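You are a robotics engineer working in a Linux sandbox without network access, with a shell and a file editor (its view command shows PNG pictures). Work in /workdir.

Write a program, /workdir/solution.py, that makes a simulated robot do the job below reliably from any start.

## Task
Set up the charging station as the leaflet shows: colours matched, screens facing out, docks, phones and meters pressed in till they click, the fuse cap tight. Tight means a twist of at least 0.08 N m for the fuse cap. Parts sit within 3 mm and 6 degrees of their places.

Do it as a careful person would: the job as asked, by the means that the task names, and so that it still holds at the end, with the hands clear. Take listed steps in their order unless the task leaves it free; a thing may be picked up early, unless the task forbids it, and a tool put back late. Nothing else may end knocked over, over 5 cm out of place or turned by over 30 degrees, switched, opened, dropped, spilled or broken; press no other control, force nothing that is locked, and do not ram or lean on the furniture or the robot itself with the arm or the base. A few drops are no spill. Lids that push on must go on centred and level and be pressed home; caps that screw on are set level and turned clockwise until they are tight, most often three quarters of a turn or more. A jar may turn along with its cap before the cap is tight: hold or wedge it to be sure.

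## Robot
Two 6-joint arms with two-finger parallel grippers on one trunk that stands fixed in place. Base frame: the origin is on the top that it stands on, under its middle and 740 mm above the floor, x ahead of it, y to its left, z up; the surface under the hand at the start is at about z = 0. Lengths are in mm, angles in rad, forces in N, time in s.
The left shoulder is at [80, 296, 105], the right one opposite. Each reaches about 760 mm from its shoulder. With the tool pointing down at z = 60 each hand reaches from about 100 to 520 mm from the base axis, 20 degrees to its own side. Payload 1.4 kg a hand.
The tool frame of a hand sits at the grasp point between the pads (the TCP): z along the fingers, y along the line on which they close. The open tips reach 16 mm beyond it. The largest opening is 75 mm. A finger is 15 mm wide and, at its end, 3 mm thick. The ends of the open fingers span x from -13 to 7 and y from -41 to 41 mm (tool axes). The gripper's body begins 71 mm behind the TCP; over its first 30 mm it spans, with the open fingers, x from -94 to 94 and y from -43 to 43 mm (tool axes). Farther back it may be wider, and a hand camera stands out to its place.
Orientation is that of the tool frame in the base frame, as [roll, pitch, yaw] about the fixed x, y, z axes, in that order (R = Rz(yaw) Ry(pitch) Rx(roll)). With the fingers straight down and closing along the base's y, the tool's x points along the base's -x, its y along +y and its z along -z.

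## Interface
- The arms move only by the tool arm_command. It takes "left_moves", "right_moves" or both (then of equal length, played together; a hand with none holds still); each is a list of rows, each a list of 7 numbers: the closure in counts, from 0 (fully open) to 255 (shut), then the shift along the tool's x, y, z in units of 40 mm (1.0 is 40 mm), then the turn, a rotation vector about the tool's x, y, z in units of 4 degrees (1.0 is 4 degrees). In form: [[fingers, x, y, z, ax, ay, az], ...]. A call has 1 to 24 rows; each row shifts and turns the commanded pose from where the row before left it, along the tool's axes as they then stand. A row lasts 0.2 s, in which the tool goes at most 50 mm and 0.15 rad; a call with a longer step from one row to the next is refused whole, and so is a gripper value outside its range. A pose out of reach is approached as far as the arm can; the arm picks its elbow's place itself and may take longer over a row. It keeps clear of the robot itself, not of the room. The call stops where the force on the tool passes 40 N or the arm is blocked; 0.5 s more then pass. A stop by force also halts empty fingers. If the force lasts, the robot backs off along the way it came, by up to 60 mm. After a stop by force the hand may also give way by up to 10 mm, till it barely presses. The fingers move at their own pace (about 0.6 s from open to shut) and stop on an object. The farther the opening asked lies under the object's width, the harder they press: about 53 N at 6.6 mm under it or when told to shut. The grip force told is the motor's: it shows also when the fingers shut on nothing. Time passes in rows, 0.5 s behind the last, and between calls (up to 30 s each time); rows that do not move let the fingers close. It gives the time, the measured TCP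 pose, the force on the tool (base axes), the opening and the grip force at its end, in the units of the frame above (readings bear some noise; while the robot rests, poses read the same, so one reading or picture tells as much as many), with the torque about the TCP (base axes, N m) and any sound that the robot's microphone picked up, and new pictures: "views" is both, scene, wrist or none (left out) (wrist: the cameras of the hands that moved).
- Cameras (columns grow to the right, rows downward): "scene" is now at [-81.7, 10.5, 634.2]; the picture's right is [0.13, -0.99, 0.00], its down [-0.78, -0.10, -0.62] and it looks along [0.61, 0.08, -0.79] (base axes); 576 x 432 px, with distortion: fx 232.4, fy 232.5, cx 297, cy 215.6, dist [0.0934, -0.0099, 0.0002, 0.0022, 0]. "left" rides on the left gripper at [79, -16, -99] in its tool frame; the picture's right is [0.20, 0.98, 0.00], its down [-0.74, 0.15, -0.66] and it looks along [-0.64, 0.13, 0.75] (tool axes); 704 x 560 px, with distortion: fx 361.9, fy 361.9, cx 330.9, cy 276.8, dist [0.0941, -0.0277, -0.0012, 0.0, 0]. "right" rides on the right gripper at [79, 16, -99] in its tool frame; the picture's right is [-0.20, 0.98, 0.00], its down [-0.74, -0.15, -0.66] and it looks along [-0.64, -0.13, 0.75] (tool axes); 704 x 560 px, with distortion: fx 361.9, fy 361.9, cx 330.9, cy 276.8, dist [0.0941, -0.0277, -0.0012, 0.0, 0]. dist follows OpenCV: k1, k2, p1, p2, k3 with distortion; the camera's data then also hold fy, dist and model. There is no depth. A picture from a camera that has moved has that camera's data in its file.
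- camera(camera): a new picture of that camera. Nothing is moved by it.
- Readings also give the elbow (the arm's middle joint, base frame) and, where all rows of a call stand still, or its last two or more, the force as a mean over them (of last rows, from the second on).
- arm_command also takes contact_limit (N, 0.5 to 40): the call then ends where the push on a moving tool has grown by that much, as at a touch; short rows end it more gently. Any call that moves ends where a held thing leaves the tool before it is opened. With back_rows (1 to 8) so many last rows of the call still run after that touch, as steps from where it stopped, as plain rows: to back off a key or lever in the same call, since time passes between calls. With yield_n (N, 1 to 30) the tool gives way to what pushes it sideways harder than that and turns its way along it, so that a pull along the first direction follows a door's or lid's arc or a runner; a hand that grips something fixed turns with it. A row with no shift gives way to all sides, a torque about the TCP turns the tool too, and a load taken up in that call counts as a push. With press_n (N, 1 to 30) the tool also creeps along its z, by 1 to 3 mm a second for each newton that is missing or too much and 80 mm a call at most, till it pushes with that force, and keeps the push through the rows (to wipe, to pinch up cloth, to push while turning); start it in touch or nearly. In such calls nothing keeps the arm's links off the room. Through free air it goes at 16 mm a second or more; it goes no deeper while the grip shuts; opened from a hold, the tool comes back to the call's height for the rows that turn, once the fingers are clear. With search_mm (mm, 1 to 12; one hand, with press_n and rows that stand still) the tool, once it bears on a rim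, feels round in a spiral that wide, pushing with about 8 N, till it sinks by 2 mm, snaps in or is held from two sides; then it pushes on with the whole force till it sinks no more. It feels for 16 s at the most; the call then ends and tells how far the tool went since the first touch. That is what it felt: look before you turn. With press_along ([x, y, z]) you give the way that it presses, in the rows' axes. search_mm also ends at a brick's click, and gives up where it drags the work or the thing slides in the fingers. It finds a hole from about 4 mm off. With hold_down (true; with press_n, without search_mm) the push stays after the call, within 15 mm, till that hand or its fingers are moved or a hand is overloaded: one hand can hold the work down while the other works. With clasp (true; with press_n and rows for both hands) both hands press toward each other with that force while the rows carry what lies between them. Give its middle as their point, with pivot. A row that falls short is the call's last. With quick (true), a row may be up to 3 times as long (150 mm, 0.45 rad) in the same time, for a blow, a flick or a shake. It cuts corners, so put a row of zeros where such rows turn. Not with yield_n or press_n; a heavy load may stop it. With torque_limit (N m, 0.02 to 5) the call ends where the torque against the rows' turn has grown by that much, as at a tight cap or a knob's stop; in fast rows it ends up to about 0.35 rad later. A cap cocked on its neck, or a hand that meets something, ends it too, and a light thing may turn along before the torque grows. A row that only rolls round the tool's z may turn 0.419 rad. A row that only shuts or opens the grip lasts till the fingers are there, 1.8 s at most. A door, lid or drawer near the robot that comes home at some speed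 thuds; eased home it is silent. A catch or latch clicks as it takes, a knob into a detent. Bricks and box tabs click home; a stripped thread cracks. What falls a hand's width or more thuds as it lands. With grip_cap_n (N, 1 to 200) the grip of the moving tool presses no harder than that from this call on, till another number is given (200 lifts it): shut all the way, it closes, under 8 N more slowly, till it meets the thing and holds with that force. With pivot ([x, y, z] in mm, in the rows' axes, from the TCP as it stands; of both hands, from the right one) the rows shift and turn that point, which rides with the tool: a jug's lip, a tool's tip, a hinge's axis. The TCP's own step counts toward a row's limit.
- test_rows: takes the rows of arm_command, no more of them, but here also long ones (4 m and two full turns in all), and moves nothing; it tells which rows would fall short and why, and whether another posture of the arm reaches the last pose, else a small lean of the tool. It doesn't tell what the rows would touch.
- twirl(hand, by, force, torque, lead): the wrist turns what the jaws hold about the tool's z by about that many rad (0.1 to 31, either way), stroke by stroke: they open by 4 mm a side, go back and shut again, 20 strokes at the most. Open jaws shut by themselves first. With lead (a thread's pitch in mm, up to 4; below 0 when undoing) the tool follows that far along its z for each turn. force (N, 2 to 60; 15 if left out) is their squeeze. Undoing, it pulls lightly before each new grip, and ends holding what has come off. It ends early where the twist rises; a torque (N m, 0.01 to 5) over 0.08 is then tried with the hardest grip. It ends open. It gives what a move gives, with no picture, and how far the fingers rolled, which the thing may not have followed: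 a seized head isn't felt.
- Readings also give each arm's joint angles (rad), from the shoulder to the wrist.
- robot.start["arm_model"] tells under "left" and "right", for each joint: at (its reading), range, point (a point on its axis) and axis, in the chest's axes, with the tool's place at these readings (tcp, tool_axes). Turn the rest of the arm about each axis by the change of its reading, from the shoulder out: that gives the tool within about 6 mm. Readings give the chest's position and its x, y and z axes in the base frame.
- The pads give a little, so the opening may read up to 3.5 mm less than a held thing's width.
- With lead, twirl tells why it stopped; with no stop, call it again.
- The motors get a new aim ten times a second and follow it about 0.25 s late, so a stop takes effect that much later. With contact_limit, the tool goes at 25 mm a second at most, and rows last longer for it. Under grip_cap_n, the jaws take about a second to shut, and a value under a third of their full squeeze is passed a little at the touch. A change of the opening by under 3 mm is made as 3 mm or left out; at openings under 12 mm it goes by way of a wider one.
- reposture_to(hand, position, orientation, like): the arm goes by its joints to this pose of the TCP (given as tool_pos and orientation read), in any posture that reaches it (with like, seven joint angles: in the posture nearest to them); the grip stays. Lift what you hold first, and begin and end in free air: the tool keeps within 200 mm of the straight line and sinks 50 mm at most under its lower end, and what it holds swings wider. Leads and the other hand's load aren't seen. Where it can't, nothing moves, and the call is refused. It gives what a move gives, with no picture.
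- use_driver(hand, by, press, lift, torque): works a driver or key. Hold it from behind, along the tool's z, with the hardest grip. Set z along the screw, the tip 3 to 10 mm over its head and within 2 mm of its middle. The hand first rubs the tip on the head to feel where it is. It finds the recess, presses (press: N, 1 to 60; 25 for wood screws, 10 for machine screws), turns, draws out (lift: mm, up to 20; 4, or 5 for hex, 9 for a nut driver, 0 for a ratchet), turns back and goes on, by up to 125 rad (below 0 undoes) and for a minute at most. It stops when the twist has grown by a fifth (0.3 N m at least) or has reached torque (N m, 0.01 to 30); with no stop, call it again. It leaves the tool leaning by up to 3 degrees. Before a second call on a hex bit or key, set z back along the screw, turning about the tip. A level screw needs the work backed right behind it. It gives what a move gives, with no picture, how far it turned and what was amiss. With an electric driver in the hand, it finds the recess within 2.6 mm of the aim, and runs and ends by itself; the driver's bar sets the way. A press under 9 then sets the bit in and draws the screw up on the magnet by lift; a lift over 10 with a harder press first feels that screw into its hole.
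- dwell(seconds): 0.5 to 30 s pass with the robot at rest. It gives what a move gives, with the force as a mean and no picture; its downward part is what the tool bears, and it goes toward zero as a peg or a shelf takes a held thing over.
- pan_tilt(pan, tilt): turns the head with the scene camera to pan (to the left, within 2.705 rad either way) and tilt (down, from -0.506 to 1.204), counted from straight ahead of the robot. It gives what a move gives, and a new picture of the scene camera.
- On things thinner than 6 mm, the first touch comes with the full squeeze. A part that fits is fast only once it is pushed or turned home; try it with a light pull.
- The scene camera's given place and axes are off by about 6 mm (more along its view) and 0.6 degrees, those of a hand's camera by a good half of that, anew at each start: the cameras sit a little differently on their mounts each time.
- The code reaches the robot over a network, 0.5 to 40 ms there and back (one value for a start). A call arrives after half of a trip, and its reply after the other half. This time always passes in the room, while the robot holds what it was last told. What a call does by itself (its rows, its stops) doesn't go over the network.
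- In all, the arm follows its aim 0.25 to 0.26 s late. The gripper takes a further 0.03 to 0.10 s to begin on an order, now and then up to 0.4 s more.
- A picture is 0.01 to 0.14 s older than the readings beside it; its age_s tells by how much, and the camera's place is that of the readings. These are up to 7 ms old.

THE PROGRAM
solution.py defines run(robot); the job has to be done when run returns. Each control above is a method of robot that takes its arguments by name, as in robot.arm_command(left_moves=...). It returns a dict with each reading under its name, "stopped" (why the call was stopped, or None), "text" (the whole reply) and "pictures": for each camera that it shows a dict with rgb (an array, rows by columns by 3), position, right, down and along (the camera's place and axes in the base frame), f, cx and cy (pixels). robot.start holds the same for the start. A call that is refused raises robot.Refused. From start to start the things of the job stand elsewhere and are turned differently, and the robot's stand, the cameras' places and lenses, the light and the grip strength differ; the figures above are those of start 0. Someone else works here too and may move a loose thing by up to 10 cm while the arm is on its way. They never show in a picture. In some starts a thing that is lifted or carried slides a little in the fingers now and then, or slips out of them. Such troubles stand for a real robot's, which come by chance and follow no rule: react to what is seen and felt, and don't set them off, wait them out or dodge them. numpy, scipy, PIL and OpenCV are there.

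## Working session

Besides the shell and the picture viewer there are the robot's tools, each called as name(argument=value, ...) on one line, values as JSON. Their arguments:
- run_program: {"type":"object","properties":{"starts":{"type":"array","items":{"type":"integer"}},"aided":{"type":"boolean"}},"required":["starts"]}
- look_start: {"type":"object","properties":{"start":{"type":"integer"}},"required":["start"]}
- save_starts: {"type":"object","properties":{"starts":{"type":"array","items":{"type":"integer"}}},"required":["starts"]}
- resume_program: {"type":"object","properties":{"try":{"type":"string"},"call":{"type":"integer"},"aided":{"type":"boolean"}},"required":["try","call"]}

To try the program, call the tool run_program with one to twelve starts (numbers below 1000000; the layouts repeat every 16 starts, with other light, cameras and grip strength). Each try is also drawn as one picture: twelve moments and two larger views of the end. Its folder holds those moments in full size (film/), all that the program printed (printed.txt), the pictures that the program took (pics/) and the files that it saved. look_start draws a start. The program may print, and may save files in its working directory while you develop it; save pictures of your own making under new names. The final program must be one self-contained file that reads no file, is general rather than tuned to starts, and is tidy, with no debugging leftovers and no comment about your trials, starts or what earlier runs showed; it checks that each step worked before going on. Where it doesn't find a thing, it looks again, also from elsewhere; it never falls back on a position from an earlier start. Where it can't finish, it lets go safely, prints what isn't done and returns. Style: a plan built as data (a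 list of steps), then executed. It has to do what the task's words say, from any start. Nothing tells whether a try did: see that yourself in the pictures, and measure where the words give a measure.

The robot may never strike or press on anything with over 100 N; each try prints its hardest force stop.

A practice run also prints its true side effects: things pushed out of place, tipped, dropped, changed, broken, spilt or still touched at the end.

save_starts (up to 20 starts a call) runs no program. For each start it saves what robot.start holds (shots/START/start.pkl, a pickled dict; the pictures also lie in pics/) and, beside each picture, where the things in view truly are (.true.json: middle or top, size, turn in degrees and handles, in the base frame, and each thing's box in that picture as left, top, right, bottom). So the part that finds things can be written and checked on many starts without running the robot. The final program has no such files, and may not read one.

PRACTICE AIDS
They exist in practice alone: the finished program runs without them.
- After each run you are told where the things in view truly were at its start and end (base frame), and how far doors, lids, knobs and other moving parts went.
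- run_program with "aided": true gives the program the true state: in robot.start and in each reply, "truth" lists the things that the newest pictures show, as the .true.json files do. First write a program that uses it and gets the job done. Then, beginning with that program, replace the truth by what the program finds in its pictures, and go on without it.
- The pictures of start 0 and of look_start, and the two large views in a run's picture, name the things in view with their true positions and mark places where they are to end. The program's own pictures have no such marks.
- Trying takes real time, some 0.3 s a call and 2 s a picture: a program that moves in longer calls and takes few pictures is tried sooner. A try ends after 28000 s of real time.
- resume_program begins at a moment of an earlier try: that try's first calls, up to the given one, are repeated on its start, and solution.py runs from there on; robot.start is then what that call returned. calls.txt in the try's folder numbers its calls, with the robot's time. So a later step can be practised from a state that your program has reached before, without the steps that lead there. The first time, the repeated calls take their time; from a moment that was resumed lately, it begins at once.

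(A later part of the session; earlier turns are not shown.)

run_program(starts=[116,119,100,132,135,122,123,124,125,126,128,129], aided=true)

```text
start 116: the program ran to its end; ended at 1068 s after 611 calls; force stops 0; side effects: none; picture: runs/034_start116/film.png
truly, at the start (base frame, mm): back rest middle [422.0, -168.0, 51.0], turned -119.0 degrees; back rest middle [461.0, -189.0, 51.0], turned -119.0 degrees; back rest middle [499.0, -211.0, 51.0], turned -119.0 degrees; back rest middle [538.0, -232.0, 51.0], turned -119.0 degrees; red dock middle [248.0, 97.0, 15.0], turned 163.0 degrees; red phone middle [382.0, 363.0, 70.0], turned -83.0 degrees; plug-in meter middle [277.0, -7.0, 41.0], turned -88.0 degrees; yellow dock middle [618.0, 392.0, 13.0], turned -37.0 degrees; yellow phone middle [485.0, 377.0, 70.0], turned -83.0 degrees; plug-in meter middle [278.0, -55.0, 41.0], turned -88.0 degrees; green phone middle [331.0, 357.0, 70.0], turned -83.0 degrees; plug-in meter middle [280.0, -103.0, 41.0], turned -88.0 degrees; blue dock middle [346.0, -21.0, 15.0], turned 77.0 degrees; blue phone middle [434.0, 370.0, 70.0], turned -83.0 degrees; plug-in meter middle [282.0, -151.0, 41.0], turned -88.0 degrees; fuse cap middle [157.0, -201.0, 10.0], turned 108.0 degrees
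truly, at the end (base frame, mm): back rest middle [460.0, 182.0, 59.0], turned -90.0 degrees; back rest middle [460.0, 260.0, 59.0], turned -90.0 degrees; back rest middle [459.0, 104.0, 59.0], turned -90.0 degrees; back rest middle [460.0, 26.0, 59.0], turned -90.0 degrees; red dock middle [440.0, 260.0, 41.0], turned -90.0 degrees; red phone middle [450.0, 260.0, 110.0], turned -90.0 degrees; plug-in meter middle [384.0, 260.0, 57.0], turned -90.0 degrees; yellow dock middle [440.0, 182.0, 41.0], turned -90.0 degrees; yellow phone middle [450.0, 182.0, 110.0], turned -90.0 degrees; plug-in meter middle [384.0, 182.0, 57.0], turned -89.0 degrees; green dock middle [440.0, 104.0, 41.0], turned -90.0 degrees; green phone middle [450.0, 104.0, 110.0], turned -90.0 degrees; plug-in meter middle [384.0, 104.0, 57.0], turned -90.0 degrees; blue dock middle [440.0, 26.0, 41.0], turned -90.0 degrees; blue phone middle [450.0, 26.0, 110.0], turned -90.0 degrees; plug-in meter middle [384.0, 26.0, 57.0], turned -90.0 degrees
done
clock 1068 calls 611 cpu 72

start 119: the program ran to its end; ended at 1053 s after 699 calls; force stops 0; side effects: none; picture: runs/034_start119/film.png
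truly, at the start (base frame, mm): back rest middle [374.0, -179.0, 51.0], turned -60.0 degrees; back rest middle [413.0, -158.0, 51.0], turned -60.0 degrees; back rest middle [451.0, -136.0, 51.0], turned -60.0 degrees; back rest middle [489.0, -114.0, 51.0], turned -60.0 degrees; red dock middle [345.0, 387.0, 15.0], turned -166.0 degrees; red phone middle [415.0, 499.0, 70.0], turned -86.0 degrees; plug-in meter middle [223.0, 112.0, 41.0], turned -77.0 degrees; yellow dock middle [269.0, 304.0, 15.0], turned -172.0 degrees; yellow phone middle [518.0, 507.0, 70.0], turned -86.0 degrees; plug-in meter middle [234.0, 66.0, 41.0], turned -77.0 degrees; green dock middle [300.0, 191.0, 15.0], turned 137.0 degrees; green phone middle [363.0, 495.0, 70.0], turned -86.0 degrees; plug-in meter middle [245.0, 19.0, 41.0], turned -77.0 degrees; blue dock middle [327.0, 74.0, 15.0], turned 93.0 degrees; blue phone middle [466.0, 503.0, 70.0], turned -86.0 degrees; plug-in meter middle [257.0, -28.0, 41.0], turned -77.0 degrees
truly, at the end (base frame, mm): back rest middle [460.0, 232.0, 59.0], turned -90.0 degrees; back rest middle [175.0, 148.0, 14.0], turned 16.0 degrees; back rest middle [505.0, -92.0, 50.0], turned -47.0 degrees; red dock middle [345.0, 387.0, 15.0], turned -166.0 degrees; red phone middle [415.0, 499.0, 70.0], turned -86.0 degrees; plug-in meter middle [223.0, 112.0, 41.0], turned -76.0 degrees; yellow dock middle [269.0, 304.0, 15.0], turned -172.0 degrees; yellow phone middle [518.0, 507.0, 70.0], turned -86.0 degrees; plug-in meter middle [234.0, 66.0, 41.0], turned -76.0 degrees; green dock middle [300.0, 191.0, 15.0], turned 137.0 degrees; green phone middle [363.0, 495.0, 70.0], turned -86.0 degrees; plug-in meter middle [246.0, 19.0, 41.0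], turned -76.0 degrees; blue dock middle [327.0, 74.0, 15.0], turned 93.0 degrees; blue phone middle [466.0, 503.0, 70.0], turned -86.0 degrees; plug-in meter middle [257.0, -28.0, 41.0], turned -76.0 degrees; fuse cap middle [440.0, 12.0, 50.0], turned -149.0 degrees
the back rest gave way beside its seat; trying another way
the back rest did not go into its seat; trying another way
the way to the seat of the back rest is blocked; trying another way
ile "solution.py", line 1737, in blobs
    spots = [spot - 13 * Z for spot in spot_blobs(view, look, size, BENCH_TOP + 13, known + station)
                                       ~~~~~~~~~~^^^^^^^^^^^^^^^^^^^^^^^^^^^^^^^^^^^^^^^^^^^^^^^^^^^
  File "solution.py", line 636, in spot_blobs
    mask = (colour_maps(view)[look] > 0.5).astype(np.uint8)
            ~~~~~~~~~~~~~~~~~^^^^^^
KeyError: 'back'

clock 1053 calls 699 cpu 57

start 100: the program ran to its end; ended at 1081 s after 608 calls; force stops 0; side effects: none; picture: runs/034_start100/film.png
truly, at the start (base frame, mm): back rest middle [422.0, -168.0, 51.0], turned -119.0 degrees; back rest middle [461.0, -189.0, 51.0], turned -119.0 degrees; back rest middle [499.0, -211.0, 51.0], turned -119.0 degrees; back rest middle [538.0, -232.0, 51.0], turned -119.0 degrees; red dock middle [248.0, 97.0, 15.0], turned 163.0 degrees; red phone middle [382.0, 363.0, 70.0], turned -83.0 degrees; plug-in meter middle [277.0, -7.0, 41.0], turned -88.0 degrees; yellow dock middle [618.0, 392.0, 13.0], turned -37.0 degrees; yellow phone middle [485.0, 377.0, 70.0], turned -83.0 degrees; plug-in meter middle [278.0, -55.0, 41.0], turned -88.0 degrees; green phone middle [331.0, 357.0, 70.0], turned -83.0 degrees; plug-in meter middle [280.0, -103.0, 41.0],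 turned -88.0 degrees; blue dock middle [346.0, -21.0, 15.0], turned 77.0 degrees; blue phone middle [434.0, 370.0, 70.0], turned -83.0 degrees; plug-in meter middle [282.0, -151.0, 41.0], turned -88.0 degrees; fuse cap middle [157.0, -201.0, 10.0], turned 108.0 degrees
truly, at the end (base frame, mm): back rest middle [460.0, 182.0, 59.0], turned -90.0 degrees; back rest middle [461.0, 260.0, 59.0], turned -90.0 degrees; back rest middle [459.0, 104.0, 59.0], turned -90.0 degrees; back rest middle [460.0, 26.0, 59.0], turned -90.0 degrees; red dock middle [440.0, 260.0, 41.0], turned -90.0 degrees; red phone middle [450.0, 260.0, 110.0], turned -89.0 degrees; plug-in meter middle [384.0, 260.0, 57.0], turned -90.0 degrees; yellow dock middle [440.0, 182.0, 41.0], turned -90.0 degrees; yellow phone middle [450.0, 182.0, 110.0], turned -89.0 degrees; plug-in meter middle [384.0, 182.0, 57.0], turned -90.0 degrees; green dock middle [440.0, 104.0, 41.0], turned -90.0 degrees; green phone middle [450.0, 104.0, 110.0], turned -90.0 degrees; plug-in meter middle [384.0, 104.0, 57.0], turned -90.0 degrees; blue dock middle [440.0, 26.0, 41.0], turned -90.0 degrees; blue phone middle [450.0, 26.0, 110.0], turned -90.0 degrees; plug-in meter middle [384.0, 26.0, 57.0], turned -89.0 degrees
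the green dock: the fingers missed the green dock
done
clock 1081 calls 608 cpu 76

start 132: the program ran to its end; ended at 1079 s after 619 calls; force stops 0; side effects: none; picture: runs/034_start132/film.png
truly, at the start (base frame, mm): back rest middle [422.0, -168.0, 51.0], turned -119.0 degrees; back rest middle [461.0, -189.0, 51.0], turned -119.0 degrees; back rest middle [499.0, -211.0, 51.0], turned -119.0 degrees; back rest middle [538.0, -232.0, 51.0], turned -119.0 degrees; red dock middle [248.0, 97.0, 15.0], turned 163.0 degrees; red phone middle [382.0, 363.0, 70.0], turned -83.0 degrees; plug-in meter middle [277.0, -7.0, 41.0], turned -88.0 degrees; yellow dock middle [618.0, 392.0, 13.0], turned -37.0 degrees; yellow phone middle [485.0, 377.0, 70.0], turned -83.0 degrees; plug-in meter middle [278.0, -55.0, 41.0], turned -88.0 degrees; green phone middle [331.0, 357.0, 70.0], turned -83.0 degrees; plug-in meter middle [280.0, -103.0, 41.0], turned -88.0 degrees; blue dock middle [346.0, -21.0, 15.0], turned 77.0 degrees; blue phone middle [434.0, 370.0, 70.0], turned -83.0 degrees; plug-in meter middle [282.0, -151.0, 41.0], turned -88.0 degrees; fuse cap middle [157.0, -201.0, 10.0], turned 108.0 degrees
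truly, at the end (base frame, mm): back rest middle [460.0, 260.0, 59.0], turned -90.0 degrees; back rest middle [460.0, 182.0, 59.0], turned -90.0 degrees; back rest middle [460.0, 104.0, 59.0], turned -90.0 degrees; back rest middle [460.0, 26.0, 59.0], turned -90.0 degrees; red dock middle [440.0, 260.0, 41.0], turned -90.0 degrees; red phone middle [450.0, 260.0, 110.0], turned -90.0 degrees; plug-in meter middle [384.0, 260.0, 57.0], turned -91.0 degrees; yellow dock middle [440.0, 182.0, 41.0], turned -90.0 degrees; yellow phone middle [450.0, 182.0, 110.0], turned -90.0 degrees; plug-in meter middle [384.0, 182.0, 57.0], turned -90.0 degrees; green dock middle [440.0, 104.0, 41.0], turned -90.0 degrees; green phone middle [450.0, 104.0, 110.0], turned -89.0 degrees; plug-in meter middle [384.0, 104.0, 57.0], turned -91.0 degrees; blue dock middle [440.0, 26.0, 41.0], turned -89.0 degrees; blue phone middle [450.0, 26.0, 110.0], turned -90.0 degrees; plug-in meter middle [384.0, 26.0, 57.0], turned -89.0 degrees
done
clock 1079 calls 619 cpu 77

start 135: the program ran to its end; ended at 1129 s after 649 calls; force stops 0; side effects: none; picture: runs/034_start135/film.png
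truly, at the start (base frame, mm): back rest middle [374.0, -179.0, 51.0], turned -60.0 degrees; back rest middle [413.0, -158.0, 51.0], turned -60.0 degrees; back rest middle [451.0, -136.0, 51.0], turned -60.0 degrees; back rest middle [489.0, -114.0, 51.0], turned -60.0 degrees; red dock middle [345.0, 387.0, 15.0], turned -166.0 degrees; red phone middle [415.0, 499.0, 70.0], turned -86.0 degrees; plug-in meter middle [223.0, 112.0, 41.0], turned -77.0 degrees; yellow dock middle [269.0, 304.0, 15.0], turned -172.0 degrees; yellow phone middle [518.0, 507.0, 70.0], turned -86.0 degrees; plug-in meter middle [234.0, 66.0, 41.0], turned -77.0 degrees; green dock middle [300.0, 191.0, 15.0], turned 137.0 degrees; green phone middle [363.0, 495.0, 70.0], turned -86.0 degrees; plug-in meter middle [245.0, 19.0, 41.0], turned -77.0 degrees; blue dock middle [327.0, 74.0, 15.0], turned 93.0 degrees; blue phone middle [466.0, 503.0, 70.0], turned -86.0 degrees; plug-in meter middle [257.0, -28.0, 41.0], turned -77.0 degrees
truly, at the end (base frame, mm): back rest middle [460.0, 310.0, 59.0], turned -90.0 degrees; back rest middle [461.0, 232.0, 59.0], turned -90.0 degrees; back rest middle [460.0, 154.0, 59.0], turned -90.0 degrees; back rest middle [460.0, 76.0, 59.0], turned -89.0 degrees; red dock middle [440.0, 310.0, 41.0], turned -90.0 degrees; red phone middle [450.0, 310.0, 110.0], turned -90.0 degrees; plug-in meter middle [384.0, 310.0, 57.0], turned -90.0 degrees; yellow dock middle [440.0, 232.0, 41.0], turned -90.0 degrees; yellow phone middle [450.0, 232.0, 110.0], turned -90.0 degrees; plug-in meter middle [384.0, 232.0, 57.0], turned -90.0 degrees; green dock middle [440.0, 154.0, 41.0], turned -90.0 degrees; green phone middle [450.0, 154.0, 110.0],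 turned -90.0 degrees; plug-in meter middle [384.0, 76.0, 57.0], turned -90.0 degrees; blue dock middle [440.0, 76.0, 41.0], turned -90.0 degrees; blue phone middle [459.0, 559.0, 56.0], turned 94.0 degrees; plug-in meter middle [384.0, 154.0, 57.0], turned -90.0 degrees
the yellow dock: the yellow dock slipped out of the hand
LOST yellow dock [268. 308.  22.] #345
the blue phone: the blue phone slipped out of the hand
LOST blue phone [441. 414. 109.] #524
the blue phone: the blue phone was not found
the blue phone: no blue phone got into its seat
not done: the blue phone
clock 1129 calls 649 cpu 80

start 122: the program ran to its end; ended at 974 s after 564 calls; force stops 0; side effects: none; picture: runs/034_start122/film.png
truly, at the start (base frame, mm): back rest middle [459.0, -368.0, 51.0], turned -58.0 degrees; back rest middle [496.0, -345.0, 51.0], turned -58.0 degrees; back rest middle [534.0, -321.0, 51.0], turned -58.0 degrees; back rest middle [571.0, -298.0, 51.0], turned -58.0 degrees; fuse middle [341.0, -269.0, 24.0], turned -63.0 degrees; red dock middle [264.0, 41.0, 15.0], turned -91.0 degrees; red phone middle [332.0, 294.0, 70.0], turned -98.0 degrees; plug-in meter middle [255.0, -98.0, 41.0], turned -63.0 degrees; yellow dock middle [324.0, 40.0, 15.0], turned -9.0 degrees; yellow phone middle [431.0, 280.0, 70.0], turned -98.0 degrees; plug-in meter middle [276.0, -141.0, 41.0], turned -63.0 degrees; green dock middle [216.0, -357.0, 15.0], turned -101.0 degrees; green phone middle [282.0, 301.0, 70.0], turned -98.0 degrees; plug-in meter middle [298.0, -184.0, 41.0], turned -63.0 degrees; blue dock middle [281.0, 175.0, 15.0], turned -120.0 degrees; blue phone middle [384.0, 287.0, 70.0], turned -98.0 degrees
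truly, at the end (base frame, mm): back rest middle [460.0, 110.0, 59.0], turned -90.0 degrees; back rest middle [461.0, 32.0, 59.0], turned -90.0 degrees; back rest middle [461.0, -46.0, 59.0], turned -90.0 degrees; back rest middle [460.0, -124.0, 59.0], turned -90.0 degrees; red dock middle [440.0, 110.0, 41.0], turned -90.0 degrees; red phone middle [450.0, 110.0, 110.0], turned -89.0 degrees; plug-in meter middle [384.0, 110.0, 57.0], turned -89.0 degrees; yellow dock middle [440.0, 32.0, 41.0], turned -90.0 degrees; yellow phone middle [450.0, 32.0, 110.0], turned -90.0 degrees; plug-in meter middle [384.0, -46.0, 57.0], turned -89.0 degrees; green dock middle [440.0, -46.0, 41.0], turned -90.0 degrees; green phone middle [450.0, -46.0, 110.0], turned -90.0 degrees; plug-in meter middle [384.0, -124.0, 57.0], turned -90.0 degrees; blue dock middle [440.0, -124.0, 41.0], turned -90.0 degrees; blue phone middle [450.0, -124.0, 110.0], turned -89.0 degrees; plug-in meter middle [384.0, 32.0, 57.0], turned -89.0 degrees
done
clock 974 calls 564 cpu 67

start 123: the program ran to its end; ended at 1143 s after 680 calls; force stops 1, the hardest at 43 N; side effects: none; picture: runs/034_start123/film.png
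truly, at the start (base frame, mm): back rest middle [410.0, -258.0, 51.0], turned -80.0 degrees; back rest middle [453.0, -250.0, 51.0], turned -80.0 degrees; back rest middle [497.0, -242.0, 51.0], turned -80.0 degrees; back rest middle [540.0, -235.0, 51.0], turned -80.0 degrees; red dock middle [379.0, -150.0, 15.0], turned 93.0 degrees; red phone middle [428.0, 400.0, 70.0], turned -86.0 degrees; plug-in meter middle [272.0, -61.0, 41.0], turned -83.0 degrees; yellow dock middle [138.0, 1.0, 13.0], turned -64.0 degrees; yellow phone middle [532.0, 406.0, 70.0], turned -86.0 degrees; plug-in meter middle [277.0, -109.0, 41.0], turned -83.0 degrees; green dock middle [321.0, 225.0, 15.0], turned 175.0 degrees; green phone middle [376.0, 396.0, 70.0], turned -86.0 degrees; plug-in meter middle [283.0, -156.0, 41.0], turned -83.0 degrees; blue dock middle [272.0, 103.0, 15.0], turned 131.0 degrees; blue phone middle [480.0, 403.0, 70.0], turned -86.0 degrees; plug-in meter middle [289.0, -204.0, 41.0], turned -83.0 degrees
truly, at the end (base frame, mm): back rest middle [459.0, 210.0, 59.0], turned -90.0 degrees; back rest middle [460.0, 132.0, 59.0], turned -90.0 degrees; back rest middle [459.0, 54.0, 59.0], turned -90.0 degrees; back rest middle [461.0, -24.0, 59.0], turned -90.0 degrees; red dock middle [440.0, 210.0, 41.0], turned -90.0 degrees; red phone middle [450.0, 210.0, 110.0], turned -90.0 degrees; plug-in meter middle [384.0, 210.0, 57.0], turned -89.0 degrees; yellow dock middle [440.0, 132.0, 41.0], turned -90.0 degrees; yellow phone middle [450.0, 132.0, 110.0], turned -90.0 degrees; plug-in meter middle [384.0, 132.0, 57.0], turned -89.0 degrees; green dock middle [440.0, 54.0, 41.0], turned -90.0 degrees; green phone middle [450.0, 54.0, 110.0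], turned -90.0 degrees; plug-in meter middle [384.0, 54.0, 57.0], turned -90.0 degrees; blue dock middle [440.0, -24.0, 41.0], turned -90.0 degrees; blue phone middle [450.0, -24.0, 110.0], turned -90.0 degrees; plug-in meter middle [384.0, -24.0, 57.0], turned -90.0 degrees
the fuse cap: the fuse cap has moved
done
clock 1143 calls 680 cpu 78

start 124: the program ran to its end; ended at 1065 s after 609 calls; force stops 0; side effects: none; picture: runs/034_start124/film.png
truly, at the start (base frame, mm): back rest middle [409.0, -231.0, 51.0], turned -102.0 degrees; back rest middle [452.0, -239.0, 51.0], turned -102.0 degrees; back rest middle [495.0, -248.0, 51.0], turned -102.0 degrees; back rest middle [538.0, -257.0, 51.0], turned -102.0 degrees; red dock middle [509.0, -72.0, 15.0], turned -76.0 degrees; red phone middle [367.0, 367.0, 70.0], turned -83.0 degrees; plug-in meter middle [255.0, 23.0, 41.0], turned -84.0 degrees; yellow dock middle [243.0, 264.0, 15.0], turned 126.0 degrees; yellow phone middle [470.0, 380.0, 70.0], turned -83.0 degrees; plug-in meter middle [261.0, -25.0, 41.0], turned -84.0 degrees; green dock middle [113.0, -2.0, 13.0], turned 135.0 degrees; green phone middle [315.0, 360.0, 70.0], turned -83.0 degrees; plug-in meter middle [266.0, -72.0, 41.0], turned -84.0 degrees; blue dock middle [199.0, 177.0, 14.0], turned 50.0 degrees; blue phone middle [418.0, 373.0, 70.0], turned -83.0 degrees; plug-in meter middle [271.0, -120.0, 41.0], turned -84.0 degrees
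truly, at the end (base frame, mm): back rest middle [460.0, 210.0, 59.0], turned -90.0 degrees; back rest middle [460.0, 132.0, 59.0], turned -90.0 degrees; back rest middle [460.0, 54.0, 59.0], turned -90.0 degrees; back rest middle [460.0, -24.0, 59.0], turned -90.0 degrees; red dock middle [440.0, 210.0, 41.0], turned -90.0 degrees; red phone middle [450.0, 210.0, 110.0], turned -90.0 degrees; plug-in meter middle [384.0, 210.0, 57.0], turned -90.0 degrees; yellow dock middle [440.0, 132.0, 41.0], turned -90.0 degrees; yellow phone middle [450.0, 132.0, 110.0], turned -90.0 degrees; plug-in meter middle [384.0, 132.0, 57.0], turned -90.0 degrees; green dock middle [440.0, 54.0, 41.0], turned -89.0 degrees; green phone middle [450.0, 54.0, 110.0], turned -90.0 degrees; plug-in meter middle [384.0, 54.0, 57.0], turned -90.0 degrees; blue dock middle [440.0, -24.0, 41.0], turned -89.0 degrees; blue phone middle [450.0, -24.0, 110.0], turned -89.0 degrees; plug-in meter middle [384.0, -24.0, 57.0], turned -90.0 degrees
the fuse cap: the fuse cap has moved
done
clock 1065 calls 609 cpu 83

start 125: the program ran to its end; ended at 972 s after 567 calls; force stops 0; side effects: none; picture: runs/034_start125/film.png
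truly, at the start (base frame, mm): back rest middle [364.0, -305.0, 51.0], turned -127.0 degrees; back rest middle [399.0, -331.0, 51.0], turned -127.0 degrees; back rest middle [434.0, -358.0, 51.0], turned -127.0 degrees; back rest middle [469.0, -384.0, 51.0], turned -127.0 degrees; red dock middle [299.0, 123.0, 15.0], turned 163.0 degrees; red phone middle [464.0, 253.0, 70.0], turned -84.0 degrees; plug-in meter middle [281.0, -100.0, 41.0], turned -97.0 degrees; yellow dock middle [366.0, 370.0, 15.0], turned 7.0 degrees; yellow phone middle [567.0, 265.0, 70.0], turned -83.0 degrees; plug-in meter middle [275.0, -148.0, 41.0], turned -97.0 degrees; green dock middle [171.0, -85.0, 13.0], turned 26.0 degrees; green phone middle [407.0, 247.0, 70.0], turned -84.0 degrees; plug-in meter middle [270.0, -196.0, 41.0], turned -97.0 degrees; blue dock middle [264.0, -41.0, 15.0], turned 29.0 degrees; blue phone middle [515.0, 259.0, 70.0], turned -83.0 degrees; plug-in meter middle [264.0, -243.0, 41.0], turned -97.0 degrees
truly, at the end (base frame, mm): back rest middle [461.0, -46.0, 59.0], turned -90.0 degrees; back rest middle [460.0, 32.0, 59.0], turned -90.0 degrees; back rest middle [460.0, 110.0, 59.0], turned -90.0 degrees; back rest middle [460.0, -124.0, 59.0], turned -91.0 degrees; red dock middle [440.0, 110.0, 41.0], turned -91.0 degrees; red phone middle [450.0, 110.0, 110.0], turned -90.0 degrees; plug-in meter middle [384.0, 110.0, 57.0], turned -89.0 degrees; yellow dock middle [440.0, 32.0, 41.0], turned -89.0 degrees; yellow phone middle [450.0, 32.0, 110.0], turned -90.0 degrees; plug-in meter middle [384.0, 32.0, 57.0], turned -89.0 degrees; green dock middle [440.0, -46.0, 41.0], turned -90.0 degrees; green phone middle [450.0, -46.0, 110.0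], turned -90.0 degrees; plug-in meter middle [384.0, -46.0, 57.0], turned -89.0 degrees; blue dock middle [440.0, -124.0, 41.0], turned -90.0 degrees; blue phone middle [450.0, -124.0, 110.0], turned -89.0 degrees; plug-in meter middle [384.0, -124.0, 57.0], turned -89.0 degrees
the red phone: the red phone was not where it had been
done
clock 972 calls 567 cpu 72

start 126: the program ran to its end; ended at 1119 s after 643 calls; force stops 0; side effects: none; picture: runs/034_start126/film.png
truly, at the start (base frame, mm): back rest middle [436.0, -155.0, 51.0], turned -64.0 degrees; back rest middle [476.0, -136.0, 51.0], turned -64.0 degrees; back rest middle [515.0, -116.0, 51.0], turned -64.0 degrees; back rest middle [555.0, -97.0, 51.0], turned -64.0 degrees; red dock middle [308.0, 533.0, 15.0], turned -25.0 degrees; red phone middle [459.0, 454.0, 70.0], turned -84.0 degrees; plug-in meter middle [264.0, 104.0, 41.0], turned -78.0 degrees; yellow dock middle [154.0, 453.0, 13.0], turned 73.0 degrees; yellow phone middle [562.0, 465.0, 70.0], turned -84.0 degrees; plug-in meter middle [274.0, 57.0, 41.0], turned -78.0 degrees; green dock middle [191.0, 24.0, 13.0], turned -52.0 degrees; green phone middle [407.0, 449.0, 70.0], turned -84.0 degrees; plug-in meter middle [284.0, 10.0, 41.0], turned -78.0 degrees; blue dock middle [256.0, 260.0, 15.0], turned -56.0 degrees; blue phone middle [510.0, 460.0, 70.0], turned -84.0 degrees; plug-in meter middle [293.0, -37.0, 41.0], turned -78.0 degrees
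truly, at the end (base frame, mm): back rest middle [460.0, 310.0, 59.0], turned -90.0 degrees; back rest middle [460.0, 232.0, 59.0], turned -90.0 degrees; back rest middle [459.0, 154.0, 59.0], turned -90.0 degrees; back rest middle [460.0, 76.0, 59.0], turned -90.0 degrees; red dock middle [440.0, 310.0, 41.0], turned -90.0 degrees; red phone middle [450.0, 310.0, 110.0], turned -90.0 degrees; plug-in meter middle [384.0, 310.0, 57.0], turned -90.0 degrees; yellow dock middle [440.0, 232.0, 41.0], turned -90.0 degrees; yellow phone middle [450.0, 232.0, 110.0], turned -90.0 degrees; plug-in meter middle [384.0, 232.0, 57.0], turned -90.0 degrees; green dock middle [440.0, 154.0, 41.0], turned -90.0 degrees; green phone middle [450.0, 154.0, 110.0], turned -90.0 degrees; plug-in meter middle [384.0, 154.0, 57.0], turned -90.0 degrees; blue dock middle [440.0, 76.0, 41.0], turned -90.0 degrees; blue phone middle [450.0, 76.0, 110.0], turned -90.0 degrees; plug-in meter middle [384.0, 76.0, 57.0], turned -90.0 degrees
the blue dock: the blue dock has moved
done
clock 1119 calls 643 cpu 91

start 128: the program ran to its end; ended at 946 s after 572 calls; force stops 0; side effects: none; picture: runs/034_start128/film.png
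truly, at the start (base frame, mm): back rest middle [362.0, -293.0, 51.0], turned -93.0 degrees; back rest middle [406.0, -296.0, 51.0], turned -93.0 degrees; back rest middle [450.0, -298.0, 51.0], turned -93.0 degrees; back rest middle [493.0, -300.0, 51.0], turned -93.0 degrees; red dock middle [384.0, -199.0, 15.0], turned -26.0 degrees; red phone middle [417.0, 358.0, 70.0], turned -116.0 degrees; plug-in meter middle [265.0, 40.0, 41.0], turned -94.0 degrees; yellow dock middle [280.0, 263.0, 15.0], turned 63.0 degrees; yellow phone middle [511.0, 312.0, 70.0], turned -116.0 degrees; plug-in meter middle [261.0, -8.0, 41.0], turned -94.0 degrees; green dock middle [298.0, 149.0, 15.0], turned -87.0 degrees; green phone middle [371.0, 381.0, 70.0], turned -116.0 degrees; plug-in meter middle [258.0, -56.0, 41.0], turned -94.0 degrees; blue dock middle [200.0, 181.0, 14.0], turned 139.0 degrees; blue phone middle [464.0, 335.0, 70.0], turned -116.0 degrees; plug-in meter middle [254.0, -104.0, 41.0], turned -94.0 degrees
truly, at the end (base frame, mm): back rest middle [460.0, 160.0, 59.0], turned -90.0 degrees; back rest middle [460.0, 82.0, 59.0], turned -90.0 degrees; back rest middle [460.0, 4.0, 59.0], turned -90.0 degrees; back rest middle [460.0, -74.0, 59.0], turned -90.0 degrees; red dock middle [440.0, 160.0, 41.0], turned -91.0 degrees; red phone middle [450.0, 160.0, 110.0], turned -90.0 degrees; plug-in meter middle [384.0, 160.0, 57.0], turned -91.0 degrees; yellow dock middle [440.0, 82.0, 41.0], turned -90.0 degrees; yellow phone middle [450.0, 82.0, 110.0], turned -90.0 degrees; plug-in meter middle [384.0, 82.0, 57.0], turned -91.0 degrees; green dock middle [440.0, 4.0, 41.0], turned -90.0 degrees; green phone middle [450.0, 4.0, 110.0], turned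 -89.0 degrees; plug-in meter middle [384.0, -74.0, 57.0], turned -90.0 degrees; blue dock middle [440.0, -74.0, 41.0], turned -90.0 degrees; blue phone middle [450.0, -74.0, 110.0], turned -90.0 degrees; plug-in meter middle [384.0, 4.0, 57.0], turned -90.0 degrees
done
clock 946 calls 572 cpu 69

start 129: the program ran to its end; ended at 1016 s after 596 calls; force stops 0; side effects: none; picture: runs/034_start129/film.png
truly, at the start (base frame, mm): back rest middle [374.0, -277.0, 51.0], turned -103.0 degrees; back rest middle [417.0, -286.0, 51.0], turned -103.0 degrees; back rest middle [460.0, -296.0, 51.0], turned -103.0 degrees; back rest middle [503.0, -306.0, 51.0], turned -103.0 degrees; fuse middle [302.0, -341.0, 24.0], turned -86.0 degrees; red dock middle [316.0, 146.0, 15.0], turned -64.0 degrees; red phone middle [418.0, 257.0, 70.0], turned -93.0 degrees; plug-in meter middle [290.0, -149.0, 41.0], turned -86.0 degrees; yellow dock middle [382.0, 362.0, 15.0], turned -93.0 degrees; yellow phone middle [522.0, 252.0, 70.0], turned -93.0 degrees; plug-in meter middle [293.0, -197.0, 41.0], turned -86.0 degrees; green dock middle [128.0, 36.0, 13.0], turned -55.0 degrees; green phone middle [366.0, 260.0, 70.0], turned -93.0 degrees; plug-in meter middle [296.0, -245.0, 41.0], turned -86.0 degrees; blue dock middle [210.0, 80.0, 15.0], turned -118.0 degrees; blue phone middle [470.0, 255.0, 70.0], turned -93.0 degrees
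truly, at the end (base frame, mm): back rest middle [460.0, 110.0, 59.0], turned -90.0 degrees; back rest middle [460.0, -46.0, 59.0], turned -90.0 degrees; back rest middle [461.0, -124.0, 59.0], turned -90.0 degrees; red dock middle [440.0, 110.0, 41.0], turned -89.0 degrees; red phone middle [450.0, 110.0, 110.0], turned -89.0 degrees; plug-in meter middle [384.0, -124.0, 57.0], turned -89.0 degrees; yellow dock middle [440.0, 32.0, 41.0], turned -90.0 degrees; yellow phone middle [450.0, 32.0, 110.0], turned -90.0 degrees; plug-in meter middle [384.0, -46.0, 57.0], turned -90.0 degrees; green dock middle [440.0, -46.0, 41.0], turned -90.0 degrees; green phone middle [450.0, -46.0, 110.0], turned -90.0 degrees; plug-in meter middle [384.0, 110.0, 57.0], turned -89.0 degrees; blue dock middle [440.0, -124.0, 41.0], turned -90.0 degrees; blue phone middle [450.0, -124.0, 110.0], turned -88.0 degrees; plug-in meter middle [384.0, 32.0, 57.0], turned -89.0 degrees; fuse cap middle [440.0, -188.0, 50.0], turned 123.0 degrees
the red dock: the red dock was not where it had been
done
clock 1016 calls 596 cpu 85
```

```bash
cd /workdir && grep -nE "STEP|ROUTE|TROUBLE|TEXT|miss |held|press|wiggle|lower|LOST" runs/034_start119/log.txt | awk -F'#' '{split($2,a," "); if (a[1]>=95) print}' | head -130 | cut -c1-190
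```

```text
189: 274.4 #137    TEXT arm_command stopped in row 19 (left hand): the torque grew by the amount asked; the commanded pose is now the measured one ['stopped in row 19 (left hand): the torque
197: 285.6 #143    TEXT arm_command stopped in row 8 (left hand): the torque grew by the amount asked; the commanded pose is now the measured one ['stopped in row 8 (left hand): the torque g
203: 288.1 #145 STEP fetching the red dock
204: 288.1 #145 STEP fetching the yellow dock
205: 288.1 #145 STEP fetching the green dock
206: 288.1 #145 STEP fetching the blue dock
207: 288.1 #145 STEP the red bay's back rest
208: 288.1 #145 ROUTE back rest [ 384.26 -173.86    8.06] 30 [('right', 't44 z54 w50', array([465.8,  82.9])), ('left', 't28 z68 w50', array([462.31, 316.87]))]
224: 307.5 #155    held True 163 0.91 [ 1.73  0.15 -0.36  0.01 -1.09 -0.86]
227: 312.8 #157    held True 161 0.88 [-0.36 -0.2   0.02 -0.03  0.94  0.24]
229: 312.8 #157   miss [-0.65 -0.83 40.56 -0.19  0.67  0.28] depth 20.0 F [-2.9 -4.5 -2.4]
232: 316.2 #160    held True 159 0.88 [ 0.83 -0.21  0.04 -0.05 -0.02 -0.2 ]
234: 316.2 #160   miss [ 0.48  0.67 27.85 -0.15 -0.22  0.12] depth 20.0 F [2.4 3.7 0.9]
237: 317.9 #161     lower [ 0.82 -0.44 -3.3 ] F [-2.  -2.6 -0.4]
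238: 317.9 #161    held True 113 0.78 [-0.6   0.12 -0.04  0.13  0.54 -0.14]
240: 317.9 #161   miss [-0.18 -0.41 17.69 -0.96  0.6   0.01] depth 20.0 F [-2.  -2.6 -0.4]
241: 321.4 #162     wiggle 4.0 [ -0.72   0.14 -11.41] F [ 1.9  1.7 -0.5] 
242: 321.4 #162    held True 95 0.86 [-1.08  0.2   0.02  0.16  0.95 -0.38]
244: 321.4 #162   miss [-0.97 -0.18  5.25 -0.82  1.96 -0.5 ] depth 20.0 F [ 1.9  1.7 -0.5]
246: 325.1 #164     press 3 [-0.84 -0.39 -0.47] F [-1.  -1.4  2.4] 
247: 326.0 #165     press 2.0 [-0.81 -0.38 -0.31] F [1.4 0.9 2.6] 
248: 326.0 #165    held True 85 0.86 [ 0.14 -0.33  0.06 -0.23  0.26  0.38]
250: 326.0 #165   miss [-0.34 -0.48  0.08 -0.13  0.34  0.09] depth 20.0 F [1.4 0.9 2.6]
255: 330.0 #168 ROUTE back rest [465.85  83.16  15.31] 1 [('left', 't28 z68 w50', array([462.71, 317.36]))]
267: 348.1 #177    held True 174 0.76 [-3.25  0.16 -0.4   0.17  2.48  0.17]
271: 353.2 #180    held True 171 0.78 [ 3.71 -0.39  0.31 -0.3  -3.31 -0.61]
273: 353.2 #180   miss [ 3.65 -2.9  41.51 -0.84 -3.18 -0.27] depth 20 F [2.7 0.2 0.7]
276: 356.7 #183    held True 174 0.75 [-2.52  0.26 -0.16 -0.02  2.11 -0.23]
278: 356.7 #183   miss [-2.96  0.91 26.85 -0.07  1.89 -0.13] depth 20 F [1.  0.4 0.3]
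280: 358.2 #184    held True 176 0.70 [-2.03  0.36  0.05  0.29  1.13  0.26]
282: 358.2 #184   miss [-2.94  1.37 26.52  0.17  1.52  0.18] depth 20 F [2.9 1.3 1. ]
288: 362.7 #188     lower [-0.62  0.2  -0.62] F [-2.2 -0.2  1.3]
289: 362.7 #188    held True 134 0.68 [ 1.5  -0.01 -0.15 -0.17 -0.56 -0.05]
291: 362.7 #188   miss [ 0.17 -0.16 19.81 -0.29  1.37 -0.06] depth 20 F [-2.2 -0.2  1.3]
292: 366.4 #189     wiggle 4.0 [11.74  5.68 -0.24] F [0.5 0.3 1.7] 
293: 366.4 #189    held True 134 0.80 [ 1.09 -0.15  0.02 -0.09 -0.84 -0.07]
295: 366.4 #189   miss [13.84  5.88 20.06  0.63 -1.5   0.24] depth 20 F [0.5 0.3 1.7]
299: 372.0 #194    held True 170 0.81 [ 0.83  0.06 -0.04  0.07 -0.38  0.01]
301: 372.0 #194   miss [-1.84 -1.99 24.73 -0.02  0.04 -0.16] depth 20 F [ 1.8 -1.2  0.9]
306: 375.6 #197     lower [-0.78  0.17 -2.21] F [-1.3  0.3  0.5]
307: 375.6 #197    held True 131 0.86 [-0.67 -0.11 -0.08 -0.21  0.77 -0.44]
309: 375.6 #197   miss [-1.27  0.7  18.05  0.43  1.19 -0.03] depth 20 F [-1.3  0.3  0.5]
310: 379.2 #198     wiggle 4.0 [-0.5   1.69 -3.95] F [ 0.9  0.9 -0.8] 
311: 379.2 #198    held True 124 0.93 [ 1.19  0.25 -0.09  0.16 -0.57  0.31]
313: 379.2 #198   miss [-1.2   0.42 13.69  0.49  1.12 -0.46] depth 20 F [ 0.9  0.9 -0.8]
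315: 382.3 #200     press 4 [-1.01 -1.58 -1.31] F [ 0.6 -1.2  4.1] 
316: 383.2 #201     press 2.0 [-0.81 -1.33 -1.05] F [-0.6  0.2  1.4] 
317: 383.2 #201    held True 102 0.88 [ 0.29  0.17  0.07  0.16 -0.23  0.23]
319: 383.2 #201   miss [-0.55  0.48 -0.35  0.04  0.02 -0.03] depth 20 F [-0.6  0.2  1.4]
324: 387.4 #204 STEP the yellow bay's back rest
325: 387.4 #204 ROUTE back rest [ 420.31 -151.55    8.16] 30 [('right', 't44 z54 w50', array([465.47,  83.28])), ('left', 't28 z68 w50', array([463.13, 239.26]))]
341: 404.6 #214    held True 163 0.89 [ 1.27 -0.25  0.11 -0.5  -0.43 -0.83]
345: 410.3 #217    held True 163 0.87 [-0.62 -0.28  0.1   0.03  1.57  0.31]
347: 410.3 #217   miss [-0.66  0.78 41.33 -0.16  1.2   0.29] depth 20.0 F [-3.8 -4.7 -1.4]
350: 413.9 #220    held True 162 0.85 [ 0.61 -0.16  0.09 -0.01  0.34 -0.25]
352: 413.9 #220   miss [-0.96 -0.42 26.3  -0.18  0.38  0.04] depth 20.0 F [1.  2.3 0.1]
360: 420.4 #226     lower [ 0.13  0.31 -0.79] F [-0.5 -0.4  1.2]
361: 420.4 #226    held True 120 0.73 [-0.47  0.08 -0.01  0.12  0.61 -0.02]
363: 420.4 #226   miss [-0.77  0.03 19.52 -0.54  0.99  0.03] depth 20.0 F [-0.5 -0.4  1.2]
364: 423.9 #227     wiggle 4.0 [ 0.4  -0.77 -9.8 ] F [ 1.  -0.4 -0.4] 
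365: 423.9 #227    held True 102 0.82 [-0.59  0.1   0.01  0.12  0.6  -0.18]
367: 423.9 #227   miss [-0.78  0.04  9.14 -0.54  1.88 -0.2 ] depth 20.0 F [ 1.  -0.4 -0.4]
369: 427.6 #229     press 3 [-1.17  0.1  -0.97] F [-0.1 -1.2  3.2] 
370: 428.6 #230     press 2.0 [-0.76  0.02 -0.71] F [-2.4 -1.7  0.4] 
371: 428.6 #230    held True 84 0.89 [ 0.06 -0.18  0.07 -0.09  0.26  0.29]
373: 428.6 #230   miss [-0.07 -0.63  0.07 -0.09  0.22  0.18] depth 20.0 F [-2.4 -1.7  0.4]
378: 432.6 #233 ROUTE back rest [465.45  83.17  15.19] 1 [('left', 't28 z68 w50', array([463.22, 239.38]))]
390: 450.7 #242    held True 176 0.72 [-4.59  0.29  0.24  0.2   3.42  0.17]
394: 455.2 #245    held True 169 0.87 [ 5.37  0.03  0.3   0.14 -4.1  -0.1 ]
396: 455.2 #245   miss [ 4.66 -1.61 36.31 -0.12 -3.69 -0.06] depth 20 F [ 2.8 -0.6  1.5]
399: 458.9 #248    held True 173 0.89 [-2.16 -0.14 -0.06 -0.19  1.66 -0.3 ]
401: 458.9 #248   miss [-2.92  0.31 26.51 -0.08  1.62 -0.11] depth 20 F [-0.8  0.9  0.7]
405: 461.5 #250     lower [-1.11 -0.05 -5.52] F [-1.8  0.2 -1. ]
406: 461.5 #250    held True 124 0.91 [ 1.32 -0.2   0.01 -0.66 -0.64  0.23]
408: 461.5 #250   miss [-1.05  0.1  14.27 -0.15  2.57 -0.06] depth 20 F [-1.8  0.2 -1. ]
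410: 465.2 #252     press 4 [-1.04  0.29 -0.78] F [1.7 0.7 6.4] 
411: 466.2 #253     press 2.0 [-0.92  0.3  -0.61] F [0.1 0.4 3.1] 
412: 466.2 #253    held True 103 0.84 [ 0.51  0.33 -0.12  0.14 -0.12 -0.02]
414: 466.2 #253   miss [-0.01  0.2  -0.44 -0.01  0.16 -0.05] depth 20 F [0.1 0.4 3.1]
419: 470.4 #256 STEP the green bay's back rest
420: 470.4 #256 ROUTE back rest [ 458.7  -129.28    8.65] 30 [('right', 't64 z68 w50', array([464.35, 161.36]))]
433: 486.7 #265    held True 159 0.89 [ -2.98   0.44 -14.1    0.53   3.46  -0.36]
436: 488.2 #266    held True 184 0.93 [ 0.01 -0.12  0.05 -0.13  0.24  0.37]
440: 491.7 #269    held True 184 0.94 [-0.    0.02  0.05  0.07  0.13 -0.16]
441: 491.7 #269   miss [-0.58  1.04 38.77  0.09  0.33  0.06] depth 20 F [2.2 0.2 0.1]
444: 495.2 #272    held True 184 0.92 [ 0.18 -0.02  0.01 -0.02 -0.08  0.11]
448: 495.2 #272   miss [-0.62  0.05 24.89  0.08  0.16  0.01] depth 20 F [ 0.1 -0.8  0.6]
456: 502.6 #279     lower [ 0.19 -0.14 -3.71] F [-1.8  0.1  1.4]
457: 502.6 #279    held True 158 0.95 [-0.52 -0.   -0.11 -0.01  0.17  0.03]
460: 502.6 #279   miss [ 0.02 -0.2  18.09  0.11  0.64  0.08] depth 20 F [-1.8  0.1  1.4]
461: 506.1 #280     wiggle 4.0 [-0.45 -0.63 -0.87] F [0.2 0.2 2. ] 
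462: 506.1 #280    held True 159 0.97 [ 0.05  0.   -0.05 -0.01 -0.17  0.03]
465: 506.1 #280   miss [ 0.4  -0.14 18.28  0.42  0.42 -0.29] depth 20 F [0.2 0.2 2. ]
466: 509.9 #281     wiggle 8.0 [ -8.95  -3.21 -17.36] F [0.3 0.3 1.9] 
467: 509.9 #281    held True 131 0.95 [ 0.33 -0.25  0.14 -0.15 -0.33 -0.42]
470: 509.9 #281   miss [-9.76  1.31  1.29  0.84  2.75 -0.71] depth 20 F [0.3 0.3 1.9]
474: 515.8 #286    held True 186 0.93 [ 0.98 -0.34  0.14 -0.26 -0.6   0.32]
478: 515.8 #286   miss [-0.32  0.53 24.68 -0.09 -0.08  0.25] depth 20 F [0.2 0.2 1.4]
484: 520.5 #290     lower [ 0.18  0.33 -0.36] F [-1.9 -2.   2.8]
485: 520.5 #290    held True 161 0.95 [-0.64 -0.03 -0.04 -0.05  0.35  0.01]
489: 520.5 #290   miss [-1.03  0.24 19.04  0.04  0.85  0.23] depth 20 F [-1.9 -2.   2.8]
490: 524.1 #291     wiggle 4.0 [-0.44 -0.5  -0.85] F [0.5 1.2 2.2] 
491: 524.1 #291    held True 160 0.96 [-0.36  0.01 -0.01 -0.03  0.2   0.12]
495: 524.1 #291   miss [-1.25  0.2  19.    0.31  1.01 -0.03] depth 20 F [0.5 1.2 2.2]
496: 527.9 #292     wiggle 8.0 [-0.88  0.13 -1.25] F [ 0.  -0.3  4.4] 
497: 527.9 #292    held True 158 0.97 [-0.15  0.02  0.04 -0.01  0.14  0.11]
501: 527.9 #292   miss [-2.31  0.55 17.24  0.42  1.17 -0.16] depth 20 F [ 0.  -0.3  4.4]
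505: 533.3 #297    held True 186 0.92 [ 0.72  0.05  0.11  0.02 -0.31  0.07]
509: 533.3 #297   miss [-0.08 -0.31 25.66  0.17 -0.14 -0.24] depth 20 F [1.4 0.  1.4]
514: 537.0 #300     lower [-0.01 -0.23 -1.21] F [-3.6 -2.5  3.4]
515: 537.0 #300    held True 162 0.96 [-0.53  0.02 -0.08  0.01  0.25  0.1 ]
518: 537.0 #300   miss [-2.3  -0.88 19.11  0.25  1.12 -0.31] depth 20 F [-3.6 -2.5  3.4]
519: 540.5 #301     wiggle 4.0 [-0.77 -0.32 -0.83] F [1.  0.4 1.9] 
520: 540.5 #301    held True 159 0.97 [-0.2   0.03 -0.02  0.02  0.11  0.05]
523: 540.5 #301   miss [-2.95 -0.45 19.15  0.39  1.23 -0.31] depth 20 F [1.  0.4 1.9]
524: 544.2 #302     wiggle 8.0 [-0.42 -0.62 -1.39] F [-0.9 -0.3  5.2] 
525: 544.2 #302    held True 159 0.96 [ 0.12  0.04 -0.03  0.04 -0.17  0.01]
529: 544.2 #302   miss [-3.79 -0.71 17.13  0.32  1.14 -0.39] depth 20 F [-0.9 -0.3  5.2]
531: 548.2 #304     press 3 [ 9.13  3.93 18.41] F [-0.8 -0.7  8.3] 
532: 549.1 #305     press 2.0 [ 9.24  4.27 18.46] F [ 0.  -1.2  6.4] 
533: 549.1 #305    held True 160 0.91 [-1.99  0.06  0.02 -0.    1.34  0.26]
537: 549.1 #305   miss [-16.13  -4.05  16.47  -3.01   0.89  -3.74] depth 20 F [ 0.  -1.2  6.4]
538: 549.1 #305 TROUBLE the back rest gave way beside its seat; trying another way
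541: 553.3 #308    held True 185 0.88 [ 1.52 -0.49 -0.25 -0.4  -1.74  1.52]
542: 553.3 #308   miss [ 1.94  1.8  42.    0.03 -0.27  0.34] depth 20 F [-2.3  0.1  0. ]
545: 556.8 #311    held True 183 0.87 [ 0.23  0.39  0.08  0.3  -0.02 -0.06]
548: 556.8 #311   miss [ 0.93  0.78 26.31  0.13  0.19 -0.03] depth 20 F [ 0.4 -0.4  0.8]
552: 559.5 #313     lower [ 0.2   0.04 -1.49] F [-3.3 -0.4  2.5]
553: 559.5 #313    held True 162 0.90 [ 0.11  0.23 -0.03  0.21 -0.14 -0.23]
556: 559.5 #313   miss [-0.78 -0.31 17.29  0.56  1.34 -0.49] depth 20 F [-3.3 -0.4  2.5]
```

```bash
cd /workdir && grep -nE "TROUBLE|TEXT" runs/034_start123/log.txt | grep -v -i "heard" | head -20 | cut -c1-260; echo; grep -nE "STEP|ROUTE|TROUBLE|TEXT|held|fingers|LOST|move" runs/034_start135/log.txt | awk -F'#' '{split($2,a," "); if (a[1]>=512 && a[1]<=528) print}' | cut -c1-220
```

```text
73:  71.0 #35 TROUBLE the fuse cap: the fuse cap has moved
180: 272.3 #132    TEXT arm_command stopped in row 16 (right hand): the torque grew by the amount asked; the commanded pose is now the measured one ['stopped in row 16 (right hand): the torque grew by the amount asked; the commanded pose is now the measured on
188: 282.6 #138    TEXT arm_command stopped in row 9 (right hand): the torque grew by the amount asked; the commanded pose is now the measured one ['stopped in row 9 (right hand): the torque grew by the amount asked; the commanded pose is now the measured one'
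498: 550.3 #303    TEXT arm_command stopped in row 3 (left hand): the arm was blocked; the commanded pose is now the measured one ['stopped in row 3 (left hand): the arm was blocked; the commanded pose is now the measured one']
500: 552.5 #304    TEXT arm_command stopped in row 9 (left hand): the force on the tool passed its limit at 43 N (the readings are from after the stop); the commanded pose is now the measured one ['stopped in row 9 (left hand): the force on the tool passed its
1301:1143.2 #680 TROUBLE done
1302:1143.2 #680 TROUBLE clock 1143 calls 680 cpu 78

903: 920.2 #513     fingers 69.4 69.6 0.1
904: 923.4 #514     move l 0.17 err [ 0.88 -0.    0.21] dq [ -0.  -4.   6. -10.  -0.  -0.] lag [  1.  22. -21.  23.   1.   0.] 
909: 923.4 #514 STEP the blue phone
910: 923.4 #514 ROUTE blue phone [462.37 510.85   7.34] 6 [('left', 't32 z100 w58', array([455.23,  84.38]))]
911: 927.0 #516     move l 1.0 err [1.03 0.3  3.37] dq [ -1.  -0. -11.   4.  -2.   2.] lag [ -5.  22.  -4. -17.  -9. -13.] 
915: 928.5 #517     move l 0.3 err [-0.38 -0.56  0.41] dq [ 0. -3.  2.  0. -1.  1.] lag [ -2. -19.  13. -13.   0. -11.] 
916: 930.5 #518     move l 0.13 err [-0.17 -0.39  1.03] dq [ 0. -2. -1.  2. -0.  1.] lag [  1. -19.  16. -15.  -0.  -1.] 
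918: 931.9 #519     move l 0.2 err [0.06 0.65 0.5 ] dq [-1. -1.  0. -2.  1. -1.] lag [  1.  22.  15. -11.  11.  -9.] 
919: 933.3 #520     fingers 0 57.4 57.1
920: 935.6 #521     move l 0.15 err [1.84 0.65 1.08] dq [ 0.  0. -2. -4. -1.  1.] lag [ -1.  23. -14.  19.   2.  -2.] 
921: 935.6 #521    held True 491 0.87 [ 0.5  -1.27 -0.4  -0.81 -0.2  -0.1 ]
922: 938.9 #523    TEXT arm_command stopped in row 5 (left hand): the held thing left the tool; the commanded pose is now the measured one ['stopped in row 5 (left hand): the held thing left the tool; the commanded pose 
923: 938.9 #523 TROUBLE the blue phone: the blue phone slipped out of the hand
924: 940.1 #524     fingers 69.4 69.3 0.0
925: 940.1 #524 LOST blue phone [441.31 413.89 109.46]
926: 940.1 #524 TROUBLE the blue phone: the blue phone was not found
927: 940.1 #524 TROUBLE the blue phone: no blue phone got into its seat
928: 940.1 #524 STEP the yellow phone
929: 940.1 #524 ROUTE yellow phone [514.11 516.19   6.76] 5 [('left', 't32 z100 w58', array([451.93, 240.37]))]
930: 943.0 #526     move l 1.0 err [-0.29 -1.24 -0.51] dq [ 2. -7. 14. -8. -1. -1.] lag [ -8.  32. -29.  -5. -10.  -9.] 
933: 944.7 #527     move l 0.3 err [ 0.38 -0.87  0.23] dq [ 2.  3. -7.  6. -1. -1.] lag [ -8. -28.  22. -19.  -1.  12.] 
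934: 946.9 #528     move l 0.13 err [ 0.56 -0.25 -0.35] dq [ 1.  0.  1. -3. -1. -2.] lag [ -7. -25.  14. -10.   0.   3.] 
```

```bash
cd /workdir && for d in runs/02[4-9]_* runs/03*; do if [ ! -f $d/exp.py ]; then f=$d/printed.txt; [ -f $f ] && grep -H -i "slipped" $f | sed 's/printed.txt//' ; fi; done | cut -c1-140; echo; for n in 024 025 026 027 028 029 030 031 032 033 034; do echo $n $(ls -d runs/${n}_* 2>/dev/null | wc -l) exp: $(ls runs/${n}_*/exp.py 2>/dev/null | wc -l); done
```

```text
runs/027_start33/:the fuse cap: the fuse cap slipped out of the hand
runs/027_start33/:the yellow bay's back rest: the back rest slipped out of the hand
runs/027_start36/:the green dock: the green dock slipped out of the hand
runs/027_start36/:the red phone: the red phone slipped out of the hand
runs/028_start35/:the yellow dock: the yellow dock slipped out of the hand
runs/028_start46/:the yellow dock: the yellow dock slipped out of the hand
runs/029_start59/:the red dock: the red dock slipped out of the hand
runs/029_start63/:the blue dock: the blue dock slipped out of the hand
runs/033_start112/:the red dock: the red dock slipped out of the hand
runs/034_start135/:the yellow dock: the yellow dock slipped out of the hand
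runs/034_start135/:the blue phone: the blue phone slipped out of the hand

024 1 exp: 1
025 1 exp: 1
026 4 exp: 4
027 10 exp: 0
028 6 exp: 0
029 12 exp: 0
030 8 exp: 8
031 6 exp: 6
032 11 exp: 0
033 12 exp: 0
034 12 exp: 0
```

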